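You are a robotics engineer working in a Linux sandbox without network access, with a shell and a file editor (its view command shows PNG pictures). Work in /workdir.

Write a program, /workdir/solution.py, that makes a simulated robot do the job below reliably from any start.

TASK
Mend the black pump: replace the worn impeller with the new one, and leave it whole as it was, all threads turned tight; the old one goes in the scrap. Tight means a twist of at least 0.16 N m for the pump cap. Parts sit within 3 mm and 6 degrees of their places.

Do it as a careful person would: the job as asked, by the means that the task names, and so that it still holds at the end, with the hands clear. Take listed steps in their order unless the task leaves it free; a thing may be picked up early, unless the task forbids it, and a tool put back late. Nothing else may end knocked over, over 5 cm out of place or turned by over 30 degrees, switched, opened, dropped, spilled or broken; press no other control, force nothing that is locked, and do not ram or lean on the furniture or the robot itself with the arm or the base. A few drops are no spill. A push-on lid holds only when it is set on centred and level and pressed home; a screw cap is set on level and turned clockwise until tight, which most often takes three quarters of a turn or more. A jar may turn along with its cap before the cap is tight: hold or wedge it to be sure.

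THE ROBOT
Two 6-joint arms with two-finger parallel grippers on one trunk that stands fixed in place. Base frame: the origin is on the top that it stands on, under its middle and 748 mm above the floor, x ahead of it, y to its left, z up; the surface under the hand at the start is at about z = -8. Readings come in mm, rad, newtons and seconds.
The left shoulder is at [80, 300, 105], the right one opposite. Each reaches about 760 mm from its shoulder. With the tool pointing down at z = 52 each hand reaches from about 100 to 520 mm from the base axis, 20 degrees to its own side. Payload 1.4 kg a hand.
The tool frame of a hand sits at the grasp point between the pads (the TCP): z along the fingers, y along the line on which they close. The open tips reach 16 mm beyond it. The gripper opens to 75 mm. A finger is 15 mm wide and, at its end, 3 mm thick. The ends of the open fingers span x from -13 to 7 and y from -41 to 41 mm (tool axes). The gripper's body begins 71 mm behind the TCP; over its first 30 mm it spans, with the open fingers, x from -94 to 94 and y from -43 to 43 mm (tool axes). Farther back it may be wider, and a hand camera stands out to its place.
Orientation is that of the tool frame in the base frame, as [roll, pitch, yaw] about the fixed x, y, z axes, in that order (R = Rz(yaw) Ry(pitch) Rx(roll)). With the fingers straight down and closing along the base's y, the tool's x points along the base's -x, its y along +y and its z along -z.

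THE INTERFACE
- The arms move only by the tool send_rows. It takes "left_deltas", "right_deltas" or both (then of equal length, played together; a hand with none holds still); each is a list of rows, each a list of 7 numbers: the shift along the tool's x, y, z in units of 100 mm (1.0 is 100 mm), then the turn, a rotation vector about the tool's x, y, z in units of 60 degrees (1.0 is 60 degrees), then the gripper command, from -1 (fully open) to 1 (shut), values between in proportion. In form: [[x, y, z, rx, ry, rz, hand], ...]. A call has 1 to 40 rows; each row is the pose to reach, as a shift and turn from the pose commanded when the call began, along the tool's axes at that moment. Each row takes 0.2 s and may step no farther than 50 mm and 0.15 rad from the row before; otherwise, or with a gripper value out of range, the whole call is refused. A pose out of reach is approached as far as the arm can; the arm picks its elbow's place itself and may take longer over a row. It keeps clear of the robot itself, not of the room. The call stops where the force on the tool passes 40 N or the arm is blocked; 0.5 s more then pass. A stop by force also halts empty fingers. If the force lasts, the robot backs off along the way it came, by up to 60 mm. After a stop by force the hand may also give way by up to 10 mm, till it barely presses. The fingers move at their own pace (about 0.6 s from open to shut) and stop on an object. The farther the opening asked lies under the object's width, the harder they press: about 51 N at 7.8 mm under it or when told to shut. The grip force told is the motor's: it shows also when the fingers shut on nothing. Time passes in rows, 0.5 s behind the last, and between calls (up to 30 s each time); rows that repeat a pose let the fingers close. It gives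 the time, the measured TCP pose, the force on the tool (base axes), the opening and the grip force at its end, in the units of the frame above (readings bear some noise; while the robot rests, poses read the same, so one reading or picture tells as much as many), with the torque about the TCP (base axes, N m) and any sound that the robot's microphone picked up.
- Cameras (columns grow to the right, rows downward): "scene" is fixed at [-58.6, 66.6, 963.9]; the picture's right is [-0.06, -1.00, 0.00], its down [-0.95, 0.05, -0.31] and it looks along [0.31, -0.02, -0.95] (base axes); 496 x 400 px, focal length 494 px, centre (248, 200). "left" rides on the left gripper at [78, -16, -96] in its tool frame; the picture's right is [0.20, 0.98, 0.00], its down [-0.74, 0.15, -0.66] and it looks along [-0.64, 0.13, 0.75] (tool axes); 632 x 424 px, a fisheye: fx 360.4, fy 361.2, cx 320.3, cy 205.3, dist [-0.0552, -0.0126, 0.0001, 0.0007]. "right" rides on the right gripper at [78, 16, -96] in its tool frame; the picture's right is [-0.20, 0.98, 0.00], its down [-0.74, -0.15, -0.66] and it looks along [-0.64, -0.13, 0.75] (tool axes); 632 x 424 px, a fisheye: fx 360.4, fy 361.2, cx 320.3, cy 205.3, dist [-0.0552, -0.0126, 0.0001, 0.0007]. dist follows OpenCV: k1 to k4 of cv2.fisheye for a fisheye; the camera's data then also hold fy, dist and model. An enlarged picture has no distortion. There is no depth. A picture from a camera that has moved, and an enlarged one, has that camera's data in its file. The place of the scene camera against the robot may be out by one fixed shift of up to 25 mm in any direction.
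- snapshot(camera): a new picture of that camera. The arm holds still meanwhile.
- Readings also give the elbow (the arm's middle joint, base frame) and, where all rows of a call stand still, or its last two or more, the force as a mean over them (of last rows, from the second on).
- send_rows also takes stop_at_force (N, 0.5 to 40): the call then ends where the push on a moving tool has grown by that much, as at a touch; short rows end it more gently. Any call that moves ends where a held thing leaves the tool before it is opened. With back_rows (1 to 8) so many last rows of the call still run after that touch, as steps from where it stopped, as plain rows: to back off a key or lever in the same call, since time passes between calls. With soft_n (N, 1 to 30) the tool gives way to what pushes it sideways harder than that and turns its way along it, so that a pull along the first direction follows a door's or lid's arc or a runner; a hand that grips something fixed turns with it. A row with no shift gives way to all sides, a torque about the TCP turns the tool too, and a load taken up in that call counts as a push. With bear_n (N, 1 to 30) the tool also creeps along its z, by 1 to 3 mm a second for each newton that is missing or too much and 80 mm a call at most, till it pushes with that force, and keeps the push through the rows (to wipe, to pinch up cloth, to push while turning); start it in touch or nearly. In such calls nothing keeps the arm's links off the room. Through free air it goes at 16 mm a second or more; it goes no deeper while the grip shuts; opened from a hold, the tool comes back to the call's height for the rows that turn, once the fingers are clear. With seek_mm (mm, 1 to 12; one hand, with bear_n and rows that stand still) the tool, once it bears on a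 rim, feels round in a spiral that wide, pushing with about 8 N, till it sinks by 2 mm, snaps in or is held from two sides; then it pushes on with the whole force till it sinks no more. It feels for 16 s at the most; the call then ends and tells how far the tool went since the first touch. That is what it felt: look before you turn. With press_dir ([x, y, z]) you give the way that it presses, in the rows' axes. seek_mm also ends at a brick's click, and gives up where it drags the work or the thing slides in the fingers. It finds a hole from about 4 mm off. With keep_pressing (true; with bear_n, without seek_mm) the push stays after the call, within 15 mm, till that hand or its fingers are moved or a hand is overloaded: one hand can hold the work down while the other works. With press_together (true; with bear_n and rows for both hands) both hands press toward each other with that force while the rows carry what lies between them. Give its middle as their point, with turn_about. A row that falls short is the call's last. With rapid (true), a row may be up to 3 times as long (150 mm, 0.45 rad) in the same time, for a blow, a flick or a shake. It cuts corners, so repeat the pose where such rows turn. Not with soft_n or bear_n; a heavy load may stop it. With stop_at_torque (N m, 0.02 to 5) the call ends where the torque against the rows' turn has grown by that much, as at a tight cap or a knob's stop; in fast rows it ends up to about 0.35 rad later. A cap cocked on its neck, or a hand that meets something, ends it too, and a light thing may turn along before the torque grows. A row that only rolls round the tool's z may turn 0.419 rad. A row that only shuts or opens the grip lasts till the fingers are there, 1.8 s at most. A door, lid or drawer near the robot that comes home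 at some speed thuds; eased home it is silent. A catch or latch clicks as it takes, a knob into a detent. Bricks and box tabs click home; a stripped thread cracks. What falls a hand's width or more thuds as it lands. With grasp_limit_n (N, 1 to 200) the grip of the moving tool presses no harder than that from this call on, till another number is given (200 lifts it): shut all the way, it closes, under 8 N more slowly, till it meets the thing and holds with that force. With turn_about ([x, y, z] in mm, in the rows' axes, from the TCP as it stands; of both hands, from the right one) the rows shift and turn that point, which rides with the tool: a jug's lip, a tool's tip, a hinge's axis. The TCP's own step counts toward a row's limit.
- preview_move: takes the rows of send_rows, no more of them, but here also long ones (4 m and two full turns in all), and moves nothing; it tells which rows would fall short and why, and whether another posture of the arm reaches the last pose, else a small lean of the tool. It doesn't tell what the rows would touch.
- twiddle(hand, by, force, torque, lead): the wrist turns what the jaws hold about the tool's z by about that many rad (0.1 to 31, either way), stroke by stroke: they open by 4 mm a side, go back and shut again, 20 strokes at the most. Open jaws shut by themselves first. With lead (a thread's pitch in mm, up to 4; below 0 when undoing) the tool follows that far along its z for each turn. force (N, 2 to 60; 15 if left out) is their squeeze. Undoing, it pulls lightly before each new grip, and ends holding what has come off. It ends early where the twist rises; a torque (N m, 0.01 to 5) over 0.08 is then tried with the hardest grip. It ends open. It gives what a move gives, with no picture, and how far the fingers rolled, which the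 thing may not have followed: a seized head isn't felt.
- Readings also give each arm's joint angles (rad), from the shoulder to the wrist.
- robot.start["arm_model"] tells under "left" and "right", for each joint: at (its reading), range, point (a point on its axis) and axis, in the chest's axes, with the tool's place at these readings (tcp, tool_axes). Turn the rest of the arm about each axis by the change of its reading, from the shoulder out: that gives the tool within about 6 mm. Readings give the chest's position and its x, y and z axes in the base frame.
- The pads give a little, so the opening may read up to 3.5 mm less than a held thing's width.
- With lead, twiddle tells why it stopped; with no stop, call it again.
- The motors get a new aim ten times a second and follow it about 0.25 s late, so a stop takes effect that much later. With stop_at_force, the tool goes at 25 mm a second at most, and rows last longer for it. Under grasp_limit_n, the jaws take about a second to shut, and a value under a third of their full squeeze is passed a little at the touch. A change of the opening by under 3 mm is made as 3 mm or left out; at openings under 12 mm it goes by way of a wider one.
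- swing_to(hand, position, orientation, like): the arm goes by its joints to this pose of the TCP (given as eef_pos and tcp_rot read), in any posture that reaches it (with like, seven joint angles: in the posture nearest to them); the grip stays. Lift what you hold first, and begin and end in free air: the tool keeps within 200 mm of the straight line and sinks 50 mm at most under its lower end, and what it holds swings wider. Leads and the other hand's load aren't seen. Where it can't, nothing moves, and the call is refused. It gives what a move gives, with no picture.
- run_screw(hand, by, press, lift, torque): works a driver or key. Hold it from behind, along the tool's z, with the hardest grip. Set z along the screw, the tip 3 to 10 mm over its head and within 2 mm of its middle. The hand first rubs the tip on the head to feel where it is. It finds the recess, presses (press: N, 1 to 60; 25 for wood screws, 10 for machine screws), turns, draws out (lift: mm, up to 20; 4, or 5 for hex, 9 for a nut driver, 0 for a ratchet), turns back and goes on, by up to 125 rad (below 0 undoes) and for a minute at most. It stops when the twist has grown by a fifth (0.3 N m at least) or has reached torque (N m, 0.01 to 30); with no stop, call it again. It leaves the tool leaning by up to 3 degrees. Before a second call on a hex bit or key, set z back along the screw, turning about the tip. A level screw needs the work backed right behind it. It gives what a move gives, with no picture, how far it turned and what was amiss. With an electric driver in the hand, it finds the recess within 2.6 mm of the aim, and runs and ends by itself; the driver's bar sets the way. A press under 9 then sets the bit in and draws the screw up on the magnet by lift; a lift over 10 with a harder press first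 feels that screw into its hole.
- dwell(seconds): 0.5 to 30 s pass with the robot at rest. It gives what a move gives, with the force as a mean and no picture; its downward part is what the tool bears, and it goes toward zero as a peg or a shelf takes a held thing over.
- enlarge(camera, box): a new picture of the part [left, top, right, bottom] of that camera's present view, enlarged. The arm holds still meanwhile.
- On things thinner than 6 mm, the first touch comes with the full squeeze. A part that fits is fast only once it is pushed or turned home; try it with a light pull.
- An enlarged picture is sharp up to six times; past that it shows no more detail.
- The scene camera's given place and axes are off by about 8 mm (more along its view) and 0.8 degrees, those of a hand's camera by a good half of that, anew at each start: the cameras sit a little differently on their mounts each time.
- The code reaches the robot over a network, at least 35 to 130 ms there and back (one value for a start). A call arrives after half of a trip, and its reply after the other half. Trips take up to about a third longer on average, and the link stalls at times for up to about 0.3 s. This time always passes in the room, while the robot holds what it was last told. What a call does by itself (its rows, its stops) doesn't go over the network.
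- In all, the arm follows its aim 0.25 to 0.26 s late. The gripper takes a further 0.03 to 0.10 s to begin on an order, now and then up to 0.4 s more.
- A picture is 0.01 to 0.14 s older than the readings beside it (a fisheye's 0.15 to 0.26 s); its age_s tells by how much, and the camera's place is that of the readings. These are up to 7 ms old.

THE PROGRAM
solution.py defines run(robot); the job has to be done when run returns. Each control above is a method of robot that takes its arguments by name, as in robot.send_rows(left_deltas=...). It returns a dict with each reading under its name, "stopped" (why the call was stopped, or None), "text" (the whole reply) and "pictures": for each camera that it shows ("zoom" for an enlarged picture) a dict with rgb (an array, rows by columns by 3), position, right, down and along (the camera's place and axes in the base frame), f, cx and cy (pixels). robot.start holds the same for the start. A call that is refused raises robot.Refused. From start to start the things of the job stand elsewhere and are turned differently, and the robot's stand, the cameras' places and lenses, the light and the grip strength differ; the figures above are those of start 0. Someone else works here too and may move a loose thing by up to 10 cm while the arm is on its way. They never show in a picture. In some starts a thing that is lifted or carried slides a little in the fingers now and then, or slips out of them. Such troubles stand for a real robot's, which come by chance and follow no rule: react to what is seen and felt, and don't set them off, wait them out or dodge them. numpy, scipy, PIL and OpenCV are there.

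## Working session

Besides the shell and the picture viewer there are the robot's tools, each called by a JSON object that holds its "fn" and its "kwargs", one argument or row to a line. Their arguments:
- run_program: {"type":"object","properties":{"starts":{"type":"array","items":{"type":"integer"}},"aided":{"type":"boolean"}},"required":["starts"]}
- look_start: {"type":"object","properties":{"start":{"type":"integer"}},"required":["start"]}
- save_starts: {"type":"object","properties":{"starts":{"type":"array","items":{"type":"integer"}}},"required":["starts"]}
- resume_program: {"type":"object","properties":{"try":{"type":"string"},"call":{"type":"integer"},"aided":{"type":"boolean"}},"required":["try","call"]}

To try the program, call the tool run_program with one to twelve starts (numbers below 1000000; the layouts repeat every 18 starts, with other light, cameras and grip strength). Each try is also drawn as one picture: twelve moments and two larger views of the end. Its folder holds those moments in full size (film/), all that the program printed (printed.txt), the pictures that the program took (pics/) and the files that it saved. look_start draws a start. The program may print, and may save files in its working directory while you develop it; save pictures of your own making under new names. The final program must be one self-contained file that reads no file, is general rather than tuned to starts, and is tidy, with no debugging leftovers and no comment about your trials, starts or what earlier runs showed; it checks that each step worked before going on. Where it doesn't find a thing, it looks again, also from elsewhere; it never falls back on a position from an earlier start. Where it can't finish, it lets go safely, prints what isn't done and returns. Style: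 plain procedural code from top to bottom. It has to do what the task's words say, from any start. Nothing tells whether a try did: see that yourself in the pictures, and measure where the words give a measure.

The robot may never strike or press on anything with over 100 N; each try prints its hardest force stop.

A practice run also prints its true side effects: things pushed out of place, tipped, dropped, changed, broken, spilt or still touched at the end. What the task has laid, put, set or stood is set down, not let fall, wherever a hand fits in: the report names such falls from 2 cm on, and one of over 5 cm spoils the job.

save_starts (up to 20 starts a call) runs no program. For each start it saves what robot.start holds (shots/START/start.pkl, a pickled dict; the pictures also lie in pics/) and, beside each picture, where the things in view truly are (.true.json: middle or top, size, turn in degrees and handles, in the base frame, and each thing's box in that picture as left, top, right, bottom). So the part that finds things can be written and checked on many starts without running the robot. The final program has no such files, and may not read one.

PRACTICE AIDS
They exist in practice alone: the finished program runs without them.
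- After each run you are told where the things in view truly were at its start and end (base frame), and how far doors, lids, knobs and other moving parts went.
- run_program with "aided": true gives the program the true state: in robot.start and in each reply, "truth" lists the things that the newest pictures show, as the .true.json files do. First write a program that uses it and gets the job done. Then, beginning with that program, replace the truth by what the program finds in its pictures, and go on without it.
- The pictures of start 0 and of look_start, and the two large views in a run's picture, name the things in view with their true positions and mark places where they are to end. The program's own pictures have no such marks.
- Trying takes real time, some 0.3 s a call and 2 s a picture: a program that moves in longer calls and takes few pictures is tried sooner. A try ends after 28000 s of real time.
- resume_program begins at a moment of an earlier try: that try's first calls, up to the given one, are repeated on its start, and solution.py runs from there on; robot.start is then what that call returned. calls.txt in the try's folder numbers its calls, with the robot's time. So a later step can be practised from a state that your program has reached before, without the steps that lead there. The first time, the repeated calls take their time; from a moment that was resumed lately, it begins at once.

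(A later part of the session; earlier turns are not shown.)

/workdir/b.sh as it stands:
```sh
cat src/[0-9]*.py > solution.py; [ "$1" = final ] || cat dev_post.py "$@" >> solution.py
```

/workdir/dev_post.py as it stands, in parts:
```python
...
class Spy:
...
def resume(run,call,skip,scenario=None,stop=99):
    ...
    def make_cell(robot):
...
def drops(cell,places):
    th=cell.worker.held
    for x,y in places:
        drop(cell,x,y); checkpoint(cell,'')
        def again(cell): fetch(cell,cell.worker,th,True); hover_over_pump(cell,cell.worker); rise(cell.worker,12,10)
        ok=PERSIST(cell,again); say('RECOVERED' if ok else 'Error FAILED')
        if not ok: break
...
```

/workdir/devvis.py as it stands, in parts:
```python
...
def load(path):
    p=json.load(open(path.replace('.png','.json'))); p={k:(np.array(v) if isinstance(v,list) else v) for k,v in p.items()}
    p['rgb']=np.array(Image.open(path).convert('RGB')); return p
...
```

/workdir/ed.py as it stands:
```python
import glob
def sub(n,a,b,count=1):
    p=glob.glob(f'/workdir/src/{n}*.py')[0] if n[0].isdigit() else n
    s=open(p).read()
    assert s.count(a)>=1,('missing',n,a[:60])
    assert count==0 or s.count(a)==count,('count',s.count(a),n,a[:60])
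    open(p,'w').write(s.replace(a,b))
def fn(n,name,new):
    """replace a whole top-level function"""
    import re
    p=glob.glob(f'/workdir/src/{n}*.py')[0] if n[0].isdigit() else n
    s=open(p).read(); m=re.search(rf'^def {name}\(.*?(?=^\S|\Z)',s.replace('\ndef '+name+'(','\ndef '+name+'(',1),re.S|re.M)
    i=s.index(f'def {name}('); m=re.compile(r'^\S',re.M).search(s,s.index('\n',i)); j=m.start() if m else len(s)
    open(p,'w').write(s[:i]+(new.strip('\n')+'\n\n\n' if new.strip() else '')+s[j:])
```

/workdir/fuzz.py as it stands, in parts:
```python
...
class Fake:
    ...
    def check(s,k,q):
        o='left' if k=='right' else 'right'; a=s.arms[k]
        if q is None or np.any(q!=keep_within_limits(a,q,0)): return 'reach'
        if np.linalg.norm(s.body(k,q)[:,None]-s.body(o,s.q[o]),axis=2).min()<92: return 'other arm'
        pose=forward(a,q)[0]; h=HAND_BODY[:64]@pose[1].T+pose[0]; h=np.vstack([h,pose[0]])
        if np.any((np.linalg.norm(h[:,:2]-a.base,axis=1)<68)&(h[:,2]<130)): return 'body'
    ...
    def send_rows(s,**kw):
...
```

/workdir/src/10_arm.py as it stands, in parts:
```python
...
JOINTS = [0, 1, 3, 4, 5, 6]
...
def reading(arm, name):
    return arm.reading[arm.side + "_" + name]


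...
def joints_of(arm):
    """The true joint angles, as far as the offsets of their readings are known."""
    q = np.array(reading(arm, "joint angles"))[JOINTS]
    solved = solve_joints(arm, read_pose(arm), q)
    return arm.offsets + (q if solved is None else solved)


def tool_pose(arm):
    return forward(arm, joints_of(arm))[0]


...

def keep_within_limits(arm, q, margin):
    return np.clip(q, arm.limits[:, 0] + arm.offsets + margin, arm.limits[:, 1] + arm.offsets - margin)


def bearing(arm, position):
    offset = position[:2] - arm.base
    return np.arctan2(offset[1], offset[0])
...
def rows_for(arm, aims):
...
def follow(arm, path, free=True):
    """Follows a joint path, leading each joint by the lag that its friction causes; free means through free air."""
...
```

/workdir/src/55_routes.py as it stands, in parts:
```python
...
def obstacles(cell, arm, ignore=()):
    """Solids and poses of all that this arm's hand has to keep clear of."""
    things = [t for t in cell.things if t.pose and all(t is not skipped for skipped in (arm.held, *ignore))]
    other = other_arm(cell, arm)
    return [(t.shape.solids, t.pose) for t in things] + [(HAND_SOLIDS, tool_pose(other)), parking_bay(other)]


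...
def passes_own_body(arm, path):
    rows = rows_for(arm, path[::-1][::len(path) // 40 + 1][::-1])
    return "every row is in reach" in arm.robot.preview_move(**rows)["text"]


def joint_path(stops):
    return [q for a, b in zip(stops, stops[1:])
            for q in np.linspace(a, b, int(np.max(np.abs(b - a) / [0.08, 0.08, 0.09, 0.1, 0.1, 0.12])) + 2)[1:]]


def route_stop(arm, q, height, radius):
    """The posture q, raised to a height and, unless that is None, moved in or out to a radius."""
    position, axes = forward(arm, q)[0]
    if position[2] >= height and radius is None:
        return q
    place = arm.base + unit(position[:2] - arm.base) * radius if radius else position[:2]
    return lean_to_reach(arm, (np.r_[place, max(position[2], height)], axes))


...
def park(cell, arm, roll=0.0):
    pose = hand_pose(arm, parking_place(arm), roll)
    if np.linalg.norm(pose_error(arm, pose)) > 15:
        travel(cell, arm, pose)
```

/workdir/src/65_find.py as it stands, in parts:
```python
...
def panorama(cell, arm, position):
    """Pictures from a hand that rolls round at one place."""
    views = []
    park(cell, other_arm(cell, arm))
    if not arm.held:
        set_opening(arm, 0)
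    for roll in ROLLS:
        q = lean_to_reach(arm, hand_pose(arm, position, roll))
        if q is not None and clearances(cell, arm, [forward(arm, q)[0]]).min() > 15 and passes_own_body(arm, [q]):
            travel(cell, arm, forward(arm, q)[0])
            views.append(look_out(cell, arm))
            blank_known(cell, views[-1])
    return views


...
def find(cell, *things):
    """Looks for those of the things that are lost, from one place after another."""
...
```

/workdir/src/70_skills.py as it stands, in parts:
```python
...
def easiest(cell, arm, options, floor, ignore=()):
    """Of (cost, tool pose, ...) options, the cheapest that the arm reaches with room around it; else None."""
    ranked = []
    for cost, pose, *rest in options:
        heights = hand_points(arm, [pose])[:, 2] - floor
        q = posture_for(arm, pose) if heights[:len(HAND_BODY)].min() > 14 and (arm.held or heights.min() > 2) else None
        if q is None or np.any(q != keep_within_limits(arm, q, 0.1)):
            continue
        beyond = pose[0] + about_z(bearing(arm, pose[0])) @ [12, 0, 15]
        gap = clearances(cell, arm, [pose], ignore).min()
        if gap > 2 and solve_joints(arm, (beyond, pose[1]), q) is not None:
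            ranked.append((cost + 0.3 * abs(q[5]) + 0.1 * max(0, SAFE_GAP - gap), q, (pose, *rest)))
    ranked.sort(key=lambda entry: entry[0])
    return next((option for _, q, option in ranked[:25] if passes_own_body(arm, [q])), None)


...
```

{"fn": "resume_program", "kwargs": {
  "try": "054_start64",
  "call": 505,
  "aided": true
}}

```text
start 64: the program ran to its end; ended at 1255 s after 324 calls; force stops 0; side effects: none; picture: runs/079_start64/film.png
truly, at the start (base frame, mm): new impeller middle [226.0, -76.0, 11.0], turned 131.0 degrees; pump cap middle [282.0, 118.0, 93.0], turned 8.0 degrees; scrap tray top [439.0, 244.0, 3.0], turned -161.0 degrees; scrap middle [439.0, 244.0, 11.0], turned -161.0 degrees; leaflet middle [513.0, -60.0, 131.0], turned -148.0 degrees
truly, at the end (base frame, mm): new impeller middle [226.0, -76.0, 11.0], turned 131.0 degrees; coin strainer middle [207.0, -7.0, 9.0], turned -157.0 degrees; pump cap middle [297.0, 341.0, 20.0], turned -171.0 degrees; worn impeller middle [441.0, 248.0, 15.0], turned 9.0 degrees; scrap tray top [440.0, 248.0, 3.0], turned -162.0 degrees; scrap middle [440.0, 248.0, 11.0], turned -162.0 degrees; leaflet middle [513.0, -60.0, 131.0], turned -148.0 degrees
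912#604 MOVED worn impeller [438.0, 155.0, 12.0] [399.0, 136.0, 12.0] 136 | Setback: the fingers have missed the worn impeller | 1153#738 MOVED worn impeller [277.0, -5.0, 11.0] [346.0, -6.0, 11.0] 0 | Setback: the worn impeller is not where it was | 1231#810 RECOV True | 1255#829 RECOV scrap True | The pump is mended. [600s cpu 239, 0 pecks, 49 pics]
```

```bash
cd /workdir && grep -v "preview\|confirm" runs/079_start64/dev.txt | cut -c1-150; cat > x_t2.py <<'EOF'
resume('046_start71',185,99,lambda c:drops(c,[(0,55),(15,5),(40,-30),(-20,50)]),0); DEV.width=900
EOF
sh b.sh x_t2.py
```

```text
731#541 panorama left [313.7 144.4 162.7] 7 to pic 6
864#571 found worn impeller [444.1 159.8  21.4] y-65t136 T[438, 155, 12]y-64t136
878#575 take left worn impeller T[438, 155, 12]y-64t136
910#602  at [-0.7  0.4 11. 
912#604 MOVED worn impeller [438.0, 155.0, 12.0] [399.0, 136.0, 12.0] 136
Setback: the fingers have missed the worn impeller
913#605 BACK OFF pic 15
944#644 panorama left [313.7 144.4 162.7] 7 to pic 22
1051#664 found worn impeller [389.1 137.8  22.9] y55t136 T[399, 136, 12]y-73t136
1051#665 take left worn impeller T[399, 136, 12]y-73t136
1078#684  at [-1.1  0.7  7.5
1084#689 hold worn [-0.1  0.6 -0.5][-0.6  1.3 -4.2] T[399, 136, 42]y-73t136
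1088#692 take right worn impeller T[252, -9, 277]y-7t91
1108#708  at [-0.3 -0.2 28.9
1115#713 let go worn impeller [249.9   2.5 282.3] T[252, -9, 278]y-5t91
1120#717 hold worn [0.2 0.1 0.4][-0.2  0.2  0.2] T[252, -9, 278]y-5t91
1139#729 let go worn impeller [281.2 -15.9  -2. ] T[277, -5, 11]y35t0
1145#733 take left worn impeller T[277, -5, 11]y35t0
1153#738 MOVED worn impeller [277.0, -5.0, 11.0] [346.0, -6.0, 11.0] 0
Setback: the worn impeller is not where it was
1154#740 BACK OFF pic 34
1188#780 panorama left [281.2 -15.9 162.7] 7 to pic 41
1198#784 found worn impeller [342.4  -7.4   4.3] y157t1 T[346, -6, 11]y37t0
1198#785 take left worn impeller T[346, -6, 11]y37t0
1226#805  at [-1.4 -0.1 29.6
1231#810 hold worn [-0.9 -0.9  0.3][0.2 0.1 0.1] T[347, -6, 42]y37t0
1231#810 RECOV True
1251#825 let go worn impeller [440.9 243.5   5.6] T[441, 248, 15]y9t0
1255#829 RECOV scrap True
The pump is mended.
```

{"fn": "resume_program", "kwargs": {
  "try": "046_start71",
  "call": 185,
  "aided": true
}}

```text
start 71: the program ran to its end; ended at 1229 s after 668 calls; force stops 0; side effects: pump cap is still touched; picture: runs/080_start71/film.png
truly, at the start (base frame, mm): new impeller middle [405.0, -123.0, 2.0], turned -130.0 degrees; pump cap middle [353.0, -236.0, 85.0], turned 93.0 degrees; scrap tray top [147.0, -111.0, -6.0], turned -21.0 degrees; leaflet middle [559.0, -36.0, 123.0], turned -39.0 degrees; scrap middle [147.0, -111.0, 3.0], turned -21.0 degrees
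truly, at the end (base frame, mm): new impeller middle [380.0, -77.0, 2.0], turned -180.0 degrees; coin strainer middle [353.0, -236.0, 71.0], turned -44.0 degrees; pump cap middle [400.0, -533.0, 95.0], turned 117.0 degrees; scrap tray top [147.0, -111.0, -6.0], turned -21.0 degrees; scrap middle [147.0, -111.0, 3.0], turned -21.0 degrees
243#187 MOVED new impeller [405.0, -123.0, 2.0] [380.0, -77.0, 2.0] 0 | 243#187 MOVED pump cap [393.0, -196.0, 121.0] [541.0, -234.0, 14.0] 146 | 245#189 DROP cap 0 55 T[540, -233, 12]y-141t148 | 604#372 RECOVERED | 606#374 MOVED pump cap [368.0, -243.0, 111.0] [503.0, -344.0, 13.0] 159 | 609#376 DROP cap 15 5 T[509, -339, 12]y-53t180 | 950#558 RECOVERED | 954#560 MOVED pump cap [360.0, -284.0, 113.0] [366.0, -546.0, 22.0] 140 | 957#561 MOVED pump cap [366.0, -546.0, 22.0] [385.0, -528.0, 12.0] 148 | 957#562 DROP cap 40 -30 T[385, -528, 12]y115t148 | 1193#664 OOR row 6 (row 6: joint 4 at its end (1 is at the shoulder); short by 5.0 mm and 0.0 | Setback: the right hand cannot hold out the cap | 1198#685 OOR row 2 (row 2: joint 4 at its end (1 is at the shoulder); short by 6.0 mm and 0.0 | Setback: the right hand cannot hold out the cap | 1202#704 OOR row 1 (row 1: joint 4 at its end (1 is [1215s cpu 587, 0 pecks, 63 pics]
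```

```bash
cd /workdir; sed -n '/DROP cap 40/,$p' runs/080_start71/dev.txt | grep -v confirm | cut -c1-150 | head -24; ls runs/080_start71/*.pkl
```

```text
957#562 DROP cap 40 -30 T[385, -528, 12]y115t148
957#562 BACK OFF pic 47
960#565 panorama right [ 339.7 -291.8  157.5] 0 to pic 47
984#601 panorama right [ 209.8 -295.5  157.5] 7 to pic 54
1142#623 found cap [ 367.4 -535.1   32.3] y-71t146 T[385, -528, 12]y115t148
1142#624 preview ow 1 (row 1: joint 6 at its end (1 is at the shoulder); short by 198.0 mm and 2.
1142#625 take right cap T[385, -528, 12]y115t148
1154#627 preview ow 1 (row 1: joint 6 at its end (1 is at the shoulder); short by 198.0 mm and 2.
1193#664 OOR row 6 (row 6: joint 4 at its end (1 is at the shoulder); short by 5.0 mm and 0.0
1194#666 hold cap [-0.1  0.9 -0.1][ 0.1 -0.  -4.3] T[394, -531, 22]y115t150
1194#667 preview ow 1 (row 1: joint 4 at its end (1 is at the shoulder); short by 592.0 mm and 1.
Setback: the right hand cannot hold out the cap
1194#682 BACK OFF pic 62
1198#685 OOR row 2 (row 2: joint 4 at its end (1 is at the shoulder); short by 6.0 mm and 0.0
1198#686 preview ow 1 (row 1: joint 4 at its end (1 is at the shoulder); short by 585.0 mm and 1.
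Setback: the right hand cannot hold out the cap
1198#701 BACK OFF pic 62
1202#704 OOR row 1 (row 1: joint 4 at its end (1 is at the shoulder); short by 9.0 mm and 0.0
1202#705 preview ow 1 (row 1: joint 4 at its end (1 is at the shoulder); short by 587.0 mm and 1.
Setback: the right hand cannot hold out the cap
1202#720 BACK OFF pic 62
1205#723 OOR row 1 (row 1: joint 4 at its end (1 is at the shoulder); short by 10.0 mm and 0.
1205#724 preview ow 1 (row 1: joint 4 at its end (1 is at the shoulder); short by 585.0 mm and 1.
Setback: the right hand cannot hold out the cap
runs/080_start71/cell_191.pkl
runs/080_start71/cell_279.pkl
runs/080_start71/cell_358.pkl
runs/080_start71/cell_378.pkl
runs/080_start71/cell_470.pkl
runs/080_start71/cell_544.pkl
runs/080_start71/cell_564.pkl
runs/080_start71/cell_666.pkl
runs/080_start71/log.pkl
```

```bash
cd /workdir && cat > /tmp/j.py <<'EOF'
import pickle,glob
exec(''.join(open(f).read() for f in sorted(glob.glob('/workdir/src/[0-9]*.py'))))
np.set_printoptions(precision=3,suppress=True,linewidth=200)
for f in ['080_start71/cell_666','080_start71/cell_470']+[x[14:-4] for x in sorted(glob.glob('/workdir/runs/077_start138/cell_*.pkl'))[2:4]]:
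    c=pickle.load(open(f'/workdir/runs/{f}.pkl','rb')); a=c.worker
    print(f,'read',np.array(reading(a,'joint angles'))[JOINTS],'solved',joints_of(a)-a.offsets,'off',a.offsets,'aim',a.aim-a.offsets,tool_pose(a)[0].round())
c=pickle.load(open('/workdir/runs/080_start71/cell_666.pkl','rb')); a=c.worker; print(tool_pose(a)[1])
EOF
python3 /tmp/j.py; grep -h "OOR" runs/0[67]*/dev.txt | sed 's/.*(row [0-9]*: //; s/; short.*//' | sort | uniq -c
```

```text
080_start71/cell_666 read [-0.304  0.874  1.112  1.443  2.019 -1.855] solved [-0.304  0.875  1.111  1.443  2.02  -1.855] off [-0.    -0.018  0.011  0.078  0.053  0.015] aim [-0.304  0.875  1.111  1.443  2.02  -1.855] [ 416. -534.   45.]
080_start71/cell_470 read [-0.164  0.955  0.634  1.436  1.522 -0.075] solved [-0.165  0.957  0.631  1.438  1.521 -0.075] off [-0.    -0.018  0.011  0.078  0.053  0.015] aim [-0.164  0.923  0.661  1.441  1.526 -0.076] [ 499. -376.   76.]
077_start138/cell_272 read [0.377 0.374 1.36  1.365 1.576 0.026] solved [0.376 0.372 1.359 1.365 1.575 0.025] off [-0.    -0.014 -0.004  0.059 -0.001 -0.025] aim [0.374 0.395 1.345 1.374 1.574 0.025] [ 358. -183.  136.]
077_start138/cell_336 read [-0.056  1.047  0.644  1.328  1.897 -1.813] solved [-0.056  1.046  0.644  1.327  1.898 -1.814] off [-0.    -0.014 -0.004  0.059 -0.001 -0.025] aim [-0.059  1.075  0.616  1.345  1.892 -1.816] [ 580. -423.   59.]
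[[ 0.14  -0.888 -0.437]
 [-0.929  0.034 -0.368]
 [ 0.342  0.458 -0.821]]
     24 the arm would meet the other arm
      8 the arm would meet the robot's body
```

```bash
cd /workdir && cat > x_lim.py <<'EOF'
def _run(robot):
    cell=make_cell(robot); arm=cell.arms[1]; park(cell,arm); np.set_printoptions(precision=3)
    q=joints_of(arm).copy(); q[3]=1.3; follow(arm,[q])
    for v in (1.40,1.44,1.47,1.49,1.51,1.53,1.55,1.58):
        q=arm.aim.copy(); q[3]=v; arm.reading=robot.r.send_rows(**rows_for(arm,[q])); arm.aim=q
        t=arm.reading['text']; print('RECOV',v,joints_of(arm)[3].round(3),reading(arm,'wrist_force')[0],'OOR' if 'out of reach' in t else '')
        if 'out of reach' in t: print(t[t.find('out of reach')-100:][:500]); break
    a=joints_of(arm)[3]; arm.aim=joints_of(arm); q=arm.aim.copy(); q[3]=1.42; arm.reading=robot.r.send_rows(**rows_for(arm,[q])); print('RECOV back',joints_of(arm)[3].round(3))
DEV.width=900
EOF
sh b.sh x_lim.py
```

```text
(no output)
```

{"fn": "run_program", "kwargs": {
  "starts": [71],
  "aided": true
}}

```text
start 71: the program ran to its end; ended at 12 s after 12 calls; force stops 0; side effects: none; picture: runs/081_start71/film.png
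truly, at the start (base frame, mm): new impeller middle [405.0, -123.0, 2.0], turned -130.0 degrees; pump cap middle [353.0, -236.0, 85.0], turned 93.0 degrees; scrap tray top [147.0, -111.0, -6.0], turned -21.0 degrees; leaflet middle [559.0, -36.0, 123.0], turned -39.0 degrees; scrap middle [147.0, -111.0, 3.0], turned -21.0 degrees
truly, at the end (base frame, mm): new impeller middle [405.0, -123.0, 2.0], turned -130.0 degrees; pump cap middle [353.0, -236.0, 85.0], turned 93.0 degrees; scrap tray top [147.0, -111.0, -6.0], turned -21.0 degrees; scrap middle [147.0, -111.0, 3.0], turned -21.0 degrees; leaflet middle [559.0, -36.0, 123.0], turned -39.0 degrees
RECOV 1.4 1.368 0.4  | RECOV 1.44 1.418 0.4  | RECOV 1.47 1.447 0.8  | RECOV 1.49 1.468 -0.1  | RECOV 1.51 1.487 0.7  | RECOV 1.53 1.508 0.6  | RECOV 1.55 1.52 0.9  | RECOV 1.58 1.521 1.3 OOR | RECOV back 1.454 [7s cpu 0, 0 pecks, 0 pics]
```

```bash
cd /workdir && python3 - <<'EOF'
import pickle
c=pickle.load(open('/workdir/runs/080_start71/cell_666.pkl','rb')); r=c.worker.reading
print({k:v for k,v in r.items() if k.startswith('right')})
EOF
ls runs/080_start71/film | tail -4
```

```text
{'right_eef_pos': [432.1, -532.0, 29.8], 'right_tcp_rot': [2.719, -0.326, -1.454], 'right_wrist_force': [0.2, 0.4, -3.5], 'right_mean force': [-0.2, -0.15, -4.34], 'right_wrist_torque': [-0.18, -0.43, 0.0], 'right_finger_gap': 2.8, 'right_grip_force': 60.3, 'right_joint angles': [-0.304, 0.874, 0.0, 1.112, 1.443, 2.019, -1.855], 'right_elbow': [271.9, -366.0, 274.0]}
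08_721s.png
09_922s.png
10_1101s.png
11_1229s.png
```

View /workdir/runs/080_start71/film.png

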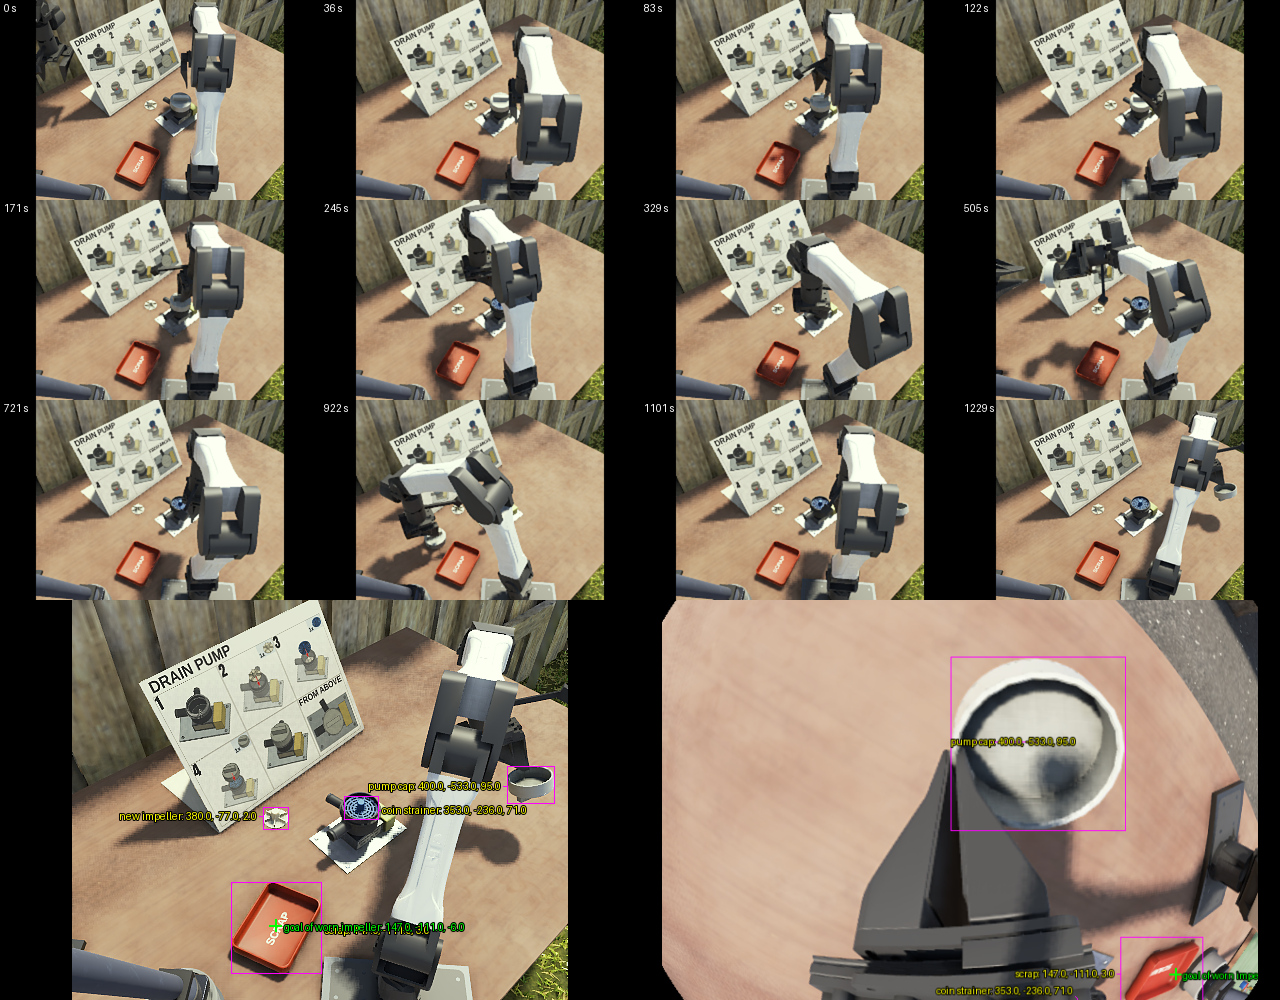

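```bash
cd /workdir && cat > x_lim.py <<'EOF'
def _run(robot):
    cell=make_cell(robot); arm=cell.arms[1]; park(cell,arm); np.set_printoptions(precision=3)
    for q4,q5 in ((2.02,-1.855),(2.02,0),(1.57,-1.855),(1.1,0),(2.4,0)):
        follow(arm,joint_path([joints_of(arm),joints_of(arm)-[0,0,0,.2,0,0],np.array([-0.2,0.3,1.35,1.25,q4,q5])])); s=''
        for v in (1.30,1.36,1.40,1.44,1.47,1.50,1.53,1.56):
            q=arm.aim.copy(); q[3]=v; arm.reading=robot.r.send_rows(**rows_for(arm,[q])); arm.aim=q
            t=arm.reading['text']; s+=f" {joints_of(arm)[3]:.3f}"
            if 'out of reach' in t: s+=' OOR'; print(t[t.find('out of reach')-100:][:500]); arm.aim=joints_of(arm); break
        print('RECOV',q4,q5,s,reading(arm,'wrist_force'))
DEV.width=900
EOF
sh b.sh x_lim.py
```

```text
(no output)
```

{"fn": "run_program", "kwargs": {
  "starts": [71],
  "aided": true
}}

```text
start 71: the program ran to its end; ended at 55 s after 45 calls; force stops 0; side effects: none; picture: runs/082_start71/film.png
truly, at the start (base frame, mm): new impeller middle [405.0, -123.0, 2.0], turned -130.0 degrees; pump cap middle [353.0, -236.0, 85.0], turned 93.0 degrees; scrap tray top [147.0, -111.0, -6.0], turned -21.0 degrees; leaflet middle [559.0, -36.0, 123.0], turned -39.0 degrees; scrap middle [147.0, -111.0, 3.0], turned -21.0 degrees
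truly, at the end (base frame, mm): new impeller middle [405.0, -123.0, 2.0], turned -130.0 degrees; pump cap middle [353.0, -236.0, 85.0], turned 93.0 degrees; scrap tray top [147.0, -111.0, -6.0], turned -21.0 degrees; leaflet middle [559.0, -36.0, 123.0], turned -39.0 degrees; scrap middle [147.0, -111.0, 3.0], turned -21.0 degrees
RECOV 2.02 -1.855  1.280 1.350 1.394 1.436 1.463 1.480 1.483 1.484 OOR [-4.7, 1.0, -2.9] | RECOV 2.02 0  1.313 1.371 1.411 1.449 1.483 1.487 1.487 OOR [4.6, -0.2, 1.2] | RECOV 1.57 -1.855  1.317 1.369 1.406 1.450 1.476 1.497 1.498 1.500 OOR [4.6, -2.0, 1.9] | RECOV 1.1 0  1.303 1.364 1.401 1.447 1.477 1.501 1.503 1.503 OOR [0.6, -0.9, 1.4] | RECOV 2.4 0  1.310 1.369 1.415 1.449 1.468 1.472 1.473 OOR [-0.1, -1.2, 0.1] [29s cpu 0, 0 pecks, 0 pics]
```

```bash
cd /workdir && python3 - <<'EOF'
exec(open('ed.py').read())
fn('10','keep_within_limits','''
def keep_within_limits(arm, q, margin):
    """Both the true angles and their readings have to stay in range."""
    low, high = arm.limits[:, 0] + np.maximum(arm.offsets, 0), arm.limits[:, 1] + np.minimum(arm.offsets, 0)
    return np.clip(q, low + margin, high - margin)
''')
sub('55','''def route_stop(''','''def can_take_posture(arm, q):
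    return passes_own_body(arm, [q]) or passes_own_body(arm, joint_path([joints_of(arm), q]))


def route_stop(''')
sub('65','.min() > 15 and passes_own_body(arm, [q])','.min() > 15 and can_take_posture(arm, q)')
sub('70','if passes_own_body(arm, [q])','if can_take_posture(arm, q)')
sub('55','''    things = [t for t in cell.things if t.pose and all(t is not skipped for skipped in (arm.held, *ignore))]
''','''    skipped = [arm.held, *ignore] + [t for t in cell.things if t.lost and t.grip]
    things = [t for t in cell.things if t.pose and all(t is not other for other in skipped)]
''')
sub('55','all(t is not other for other in skipped)','all(t is not s for s in skipped)')
EOF
sh b.sh final && python3 lint.py; N=12 timeout 560 python3 fuzz.py 1740 1836 -s; sh b.sh x_t2.py
```

```text
unused attr None
1932 lines
ok   1751 pump[ 359. -154.]y-89 tray[231.  81.] new[ 206. -297.] leaf[ 574. -165.] OOR body [ 150. -350.    0.]
96 of 96
```

{"fn": "resume_program", "kwargs": {
  "try": "046_start71",
  "call": 185,
  "aided": true
}}

```text
start 71: the program ran to its end; ended at 1510 s after 666 calls; force stops 0; side effects: pump cap is still touched; picture: runs/083_start71/film.png
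truly, at the start (base frame, mm): new impeller middle [405.0, -123.0, 2.0], turned -130.0 degrees; pump cap middle [353.0, -236.0, 85.0], turned 93.0 degrees; scrap tray top [147.0, -111.0, -6.0], turned -21.0 degrees; leaflet middle [559.0, -36.0, 123.0], turned -39.0 degrees; scrap middle [147.0, -111.0, 3.0], turned -21.0 degrees
truly, at the end (base frame, mm): new impeller middle [389.0, -75.0, 2.0], turned -178.0 degrees; coin strainer middle [353.0, -236.0, 71.0], turned -44.0 degrees; pump cap middle [354.0, -236.0, 114.0], turned 135.0 degrees; scrap tray top [147.0, -111.0, -6.0], turned -21.0 degrees; scrap middle [147.0, -111.0, 3.0], turned -21.0 degrees; leaflet middle [559.0, -36.0, 123.0], turned -39.0 degrees
243#187 MOVED new impeller [405.0, -123.0, 2.0] [376.0, -78.0, 2.0] 0 | 243#187 MOVED pump cap [393.0, -196.0, 122.0] [561.0, -313.0, 12.0] 0 | 245#189 DROP cap 0 55 T[561, -313, 12]y-45t0 | 515#321 RECOVERED | 518#323 MOVED pump cap [367.0, -241.0, 116.0] [456.0, -302.0, 13.0] 172 | 520#325 DROP cap 15 5 T[455, -305, 12]y141t180 | 844#499 RECOVERED | 848#501 MOVED pump cap [360.0, -285.0, 114.0] [471.0, -363.0, 14.0] 152 | 851#502 MOVED pump cap [471.0, -363.0, 14.0] [442.0, -349.0, 12.0] 148 | 851#503 DROP cap 40 -30 T[442, -349, 12]y-116t148 | 1188#680 RECOVERED | 1192#682 MOVED new impeller [376.0, -78.0, 2.0] [389.0, -75.0, 2.0] 0 | 1192#682 MOVED pump cap [375.0, -188.0, 111.0] [304.0, -80.0, 12.0] 148 | 1194#684 DROP cap -20 50 T[304, -80, 12]y3t148 | 1510#851 RECOVERED | The pump is mended. [1622s cpu 814, 0 pecks, 93 pics]
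```

```bash
cd /workdir && cp -r src bak/src_084 && sh b.sh final && python3 lint.py; cp solution.py bak/final_084.py; pgrep -f fuzz.py; free -m | head -2
```

```text
unused attr None
1932 lines
               total        used        free      shared  buff/cache   available
Mem:            3984         335        3538          13         355        3648
```

{"fn": "run_program", "kwargs": {
  "starts": [148,149,150,151,152,153,154,155,156,157,158,159]
}}

```text
start 148: the program ran to its end; ended at 815 s after 715 calls; force stops 0; side effects: none; picture: runs/084_start148/film.png
truly, at the start (base frame, mm): new impeller middle [236.0, -372.0, 3.0], turned -105.0 degrees; pump cap middle [343.0, -224.0, 85.0], turned 94.0 degrees; scrap tray top [266.0, 51.0, -5.0], turned -69.0 degrees; scrap middle [266.0, 51.0, 3.0], turned -69.0 degrees; leaflet middle [613.0, -97.0, 123.0], turned -53.0 degrees
truly, at the end (base frame, mm): pump cap middle [343.0, -224.0, 84.0], turned -50.0 degrees; worn impeller middle [269.0, 54.0, 7.0], turned 2.0 degrees; scrap tray top [266.0, 51.0, -5.0], turned -69.0 degrees; scrap middle [266.0, 51.0, 3.0], turned -69.0 degrees; enamel mug middle [48.0, 680.0, 31.0], turned -10.0 degrees; leaflet middle [613.0, -97.0, 123.0], turned -53.0 degrees
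The pump is mended.

start 149: the program ran to its end; ended at 785 s after 697 calls; force stops 0; side effects: none; picture: runs/084_start149/film.png
truly, at the start (base frame, mm): new impeller middle [494.0, -201.0, 5.0], turned -81.0 degrees; pump cap middle [351.0, -176.0, 86.0], turned -46.0 degrees; scrap tray top [125.0, -84.0, -3.0], turned -29.0 degrees; leaflet middle [579.0, -8.0, 125.0], turned -50.0 degrees; scrap middle [125.0, -84.0, 5.0], turned -29.0 degrees
truly, at the end (base frame, mm): pump cap middle [351.0, -176.0, 86.0], turned 14.0 degrees; worn impeller middle [124.0, -85.0, 9.0], turned 2.0 degrees; scrap tray top [125.0, -83.0, -3.0], turned -29.0 degrees; scrap middle [125.0, -83.0, 5.0], turned -29.0 degrees
The pump is mended.

start 150: the program ran to its end; ended at 803 s after 679 calls; force stops 0; side effects: none; picture: runs/084_start150/film.png
truly, at the start (base frame, mm): new impeller middle [349.0, -457.0, 11.0], turned 100.0 degrees; pump cap middle [246.0, -289.0, 93.0], turned -88.0 degrees; scrap tray top [121.0, -136.0, 3.0], turned -94.0 degrees; leaflet middle [525.0, -250.0, 132.0], turned -91.0 degrees; scrap middle [121.0, -136.0, 12.0], turned -94.0 degrees; enamel mug middle [574.0, 603.0, 39.0], turned -48.0 degrees
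truly, at the end (base frame, mm): pump cap middle [246.0, -289.0, 93.0], turned -88.0 degrees; worn impeller middle [121.0, -136.0, 15.0], turned -29.0 degrees; scrap tray top [121.0, -136.0, 3.0], turned -94.0 degrees; scrap middle [121.0, -136.0, 12.0], turned -94.0 degrees; leaflet middle [525.0, -250.0, 132.0], turned -91.0 degrees
The pump is mended.

start 151: the program ran to its end; ended at 742 s after 660 calls; force stops 0; side effects: none; picture: runs/084_start151/film.png
truly, at the start (base frame, mm): new impeller middle [447.0, -431.0, 3.0], turned -68.0 degrees; pump cap middle [311.0, -203.0, 84.0], turned -46.0 degrees; scrap tray top [196.0, -61.0, -5.0], turned -65.0 degrees; leaflet middle [554.0, -131.0, 123.0], turned -54.0 degrees; scrap middle [196.0, -61.0, 3.0], turned -65.0 degrees
truly, at the end (base frame, mm): pump cap middle [311.0, -203.0, 84.0], turned 134.0 degrees; worn impeller middle [196.0, -60.0, 7.0], turned -1.0 degrees; scrap tray top [196.0, -61.0, -5.0], turned -65.0 degrees; scrap middle [196.0, -61.0, 3.0], turned -65.0 degrees; leaflet middle [554.0, -131.0, 123.0], turned -54.0 degrees
The pump is mended.

start 152: the program ran to its end; ended at 1153 s after 882 calls; force stops 0; side effects: none; picture: runs/084_start152/film.png
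truly, at the start (base frame, mm): new impeller middle [242.0, -56.0, 8.0], turned 75.0 degrees; pump cap middle [281.0, 121.0, 89.0], turned -130.0 degrees; scrap tray top [441.0, 334.0, 0.0], turned -156.0 degrees; scrap middle [441.0, 334.0, 8.0], turned -156.0 degrees; leaflet middle [529.0, -59.0, 128.0], turned -120.0 degrees
truly, at the end (base frame, mm): new impeller middle [281.0, 121.0, 53.0], turned 111.0 degrees; coin strainer middle [281.0, 120.0, 77.0], turned -128.0 degrees; pump cap middle [281.0, 121.0, 89.0], turned -130.0 degrees; worn impeller middle [440.0, 334.0, 12.0], turned -88.0 degrees; scrap tray top [441.0, 334.0, 0.0], turned -156.0 degrees; scrap middle [441.0, 334.0, 8.0], turned -156.0 degrees; leaflet middle [529.0, -59.0, 128.0], turned -120.0 degrees
Setback: the cap has left the fingers
Setback: the strainer does not lie in its seat
The pump is mended.

start 153: the program ran to its end; ended at 774 s after 689 calls; force stops 0; side effects: none; picture: runs/084_start153/film.png
truly, at the start (base frame, mm): new impeller middle [188.0, -35.0, 6.0], turned 128.0 degrees; pump cap middle [338.0, 151.0, 88.0], turned -60.0 degrees; scrap tray top [447.0, 389.0, -2.0], turned -108.0 degrees; scrap middle [447.0, 389.0, 7.0], turned -108.0 degrees; leaflet middle [510.0, 4.0, 127.0], turned -129.0 degrees
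truly, at the end (base frame, mm): pump cap middle [338.0, 151.0, 88.0], turned -135.0 degrees; worn impeller middle [447.0, 389.0, 10.0], turned -101.0 degrees; scrap tray top [447.0, 389.0, -2.0], turned -108.0 degrees; scrap middle [447.0, 389.0, 7.0], turned -108.0 degrees; leaflet middle [510.0, 4.0, 127.0], turned -129.0 degrees
The pump is mended.

start 154: the program ran to its end; ended at 820 s after 703 calls; force stops 0; side effects: none; picture: runs/084_start154/film.png
truly, at the start (base frame, mm): new impeller middle [226.0, -76.0, 11.0], turned 131.0 degrees; pump cap middle [282.0, 118.0, 93.0], turned 8.0 degrees; scrap tray top [439.0, 244.0, 3.0], turned -161.0 degrees; scrap middle [439.0, 244.0, 11.0], turned -161.0 degrees; leaflet middle [513.0, -60.0, 131.0], turned -148.0 degrees
truly, at the end (base frame, mm): pump cap middle [282.0, 118.0, 92.0], turned -137.0 degrees; worn impeller middle [438.0, 247.0, 15.0], turned -100.0 degrees; scrap tray top [439.0, 244.0, 3.0], turned -161.0 degrees; scrap middle [439.0, 244.0, 11.0], turned -161.0 degrees; leaflet middle [513.0, -60.0, 131.0], turned -148.0 degrees
The pump is mended.

start 155: the program ran to its end; ended at 1350 s after 1024 calls; force stops 0; side effects: none; picture: runs/084_start155/film.png
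truly, at the start (base frame, mm): new impeller middle [340.0, -76.0, 4.0], turned 152.0 degrees; pump cap middle [313.0, 73.0, 87.0], turned 123.0 degrees; scrap tray top [205.0, 211.0, -4.0], turned -101.0 degrees; scrap middle [205.0, 211.0, 5.0], turned -101.0 degrees; leaflet middle [590.0, -62.0, 125.0], turned -114.0 degrees
truly, at the end (base frame, mm): new impeller middle [313.0, 73.0, 49.0], turned 84.0 degrees; coin strainer middle [313.0, 73.0, 73.0], turned -103.0 degrees; pump cap middle [313.0, 73.0, 86.0], turned -97.0 degrees; worn impeller middle [206.0, 224.0, 8.0], turned -87.0 degrees; scrap tray top [207.0, 221.0, -4.0], turned -101.0 degrees; scrap middle [207.0, 221.0, 5.0], turned -101.0 degrees; leaflet middle [590.0, -62.0, 125.0], turned -114.0 degrees
Setback: neither hand can get at the new impeller
Setback: the left hand cannot get at the new impeller
Setback: the left arm has fallen short of its goal
Setback: neither hand can get at the new impeller
Setback: the cap is not where it was
The pump is mended.

start 156: the program ran to its end; ended at 850 s after 734 calls; force stops 0; side effects: none; picture: runs/084_start156/film.png
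truly, at the start (base frame, mm): new impeller middle [593.0, -420.0, 10.0], turned 141.0 degrees; pump cap middle [374.0, -180.0, 92.0], turned 52.0 degrees; scrap tray top [108.0, -85.0, 2.0], turned -50.0 degrees; leaflet middle [579.0, -33.0, 130.0], turned -32.0 degrees; scrap middle [108.0, -85.0, 10.0], turned -50.0 degrees
truly, at the end (base frame, mm): pump cap middle [374.0, -180.0, 91.0], turned -48.0 degrees; worn impeller middle [108.0, -85.0, 14.0], turned 15.0 degrees; scrap tray top [108.0, -85.0, 2.0], turned -50.0 degrees; scrap middle [108.0, -85.0, 10.0], turned -50.0 degrees; leaflet middle [579.0, -33.0, 130.0], turned -32.0 degrees
The pump is mended.

start 157: the program ran to its end; ended at 876 s after 751 calls; force stops 0; side effects: none; picture: runs/084_start157/film.png
truly, at the start (base frame, mm): new impeller middle [225.0, -121.0, 3.0], turned 110.0 degrees; pump cap middle [298.0, 73.0, 86.0], turned 128.0 degrees; scrap tray top [263.0, 357.0, -5.0], turned -77.0 degrees; leaflet middle [516.0, 184.0, 124.0], turned -105.0 degrees; scrap middle [263.0, 357.0, 4.0], turned -77.0 degrees
truly, at the end (base frame, mm): pump cap middle [298.0, 73.0, 85.0], turned -94.0 degrees; worn impeller middle [259.0, 356.0, 7.0], turned -30.0 degrees; scrap tray top [263.0, 357.0, -5.0], turned -77.0 degrees; scrap middle [263.0, 357.0, 4.0], turned -77.0 degrees; leaflet middle [516.0, 184.0, 124.0], turned -105.0 degrees
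The pump is mended.

start 158: the program ran to its end; ended at 725 s after 631 calls; force stops 0; side effects: none; picture: runs/084_start158/film.png
truly, at the start (base frame, mm): new impeller middle [388.0, -382.0, 4.0], turned 137.0 degrees; pump cap middle [292.0, -264.0, 86.0], turned -51.0 degrees; scrap tray top [154.0, -161.0, -4.0], turned -49.0 degrees; leaflet middle [488.0, -126.0, 125.0], turned -64.0 degrees; scrap middle [154.0, -161.0, 5.0], turned -49.0 degrees
truly, at the end (base frame, mm): pump cap middle [292.0, -264.0, 86.0], turned -51.0 degrees; worn impeller middle [154.0, -163.0, 8.0], turned 1.0 degrees; scrap tray top [154.0, -161.0, -4.0], turned -49.0 degrees; scrap middle [154.0, -161.0, 5.0], turned -49.0 degrees; leaflet middle [488.0, -126.0, 125.0], turned -64.0 degrees
The pump is mended.

start 159: the program ran to its end; ended at 770 s after 665 calls; force stops 0; side effects: none; picture: runs/084_start159/film.png
truly, at the start (base frame, mm): new impeller middle [508.0, -269.0, 3.0], turned 7.0 degrees; pump cap middle [381.0, -206.0, 85.0], turned 96.0 degrees; scrap tray top [106.0, -101.0, -5.0], turned -72.0 degrees; leaflet middle [619.0, -28.0, 123.0], turned -52.0 degrees; scrap middle [106.0, -101.0, 3.0], turned -72.0 degrees
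truly, at the end (base frame, mm): pump cap middle [381.0, -206.0, 84.0], turned -43.0 degrees; worn impeller middle [107.0, -101.0, 7.0], turned 15.0 degrees; scrap tray top [106.0, -101.0, -5.0], turned -72.0 degrees; scrap middle [106.0, -101.0, 3.0], turned -72.0 degrees
The pump is mended.
```

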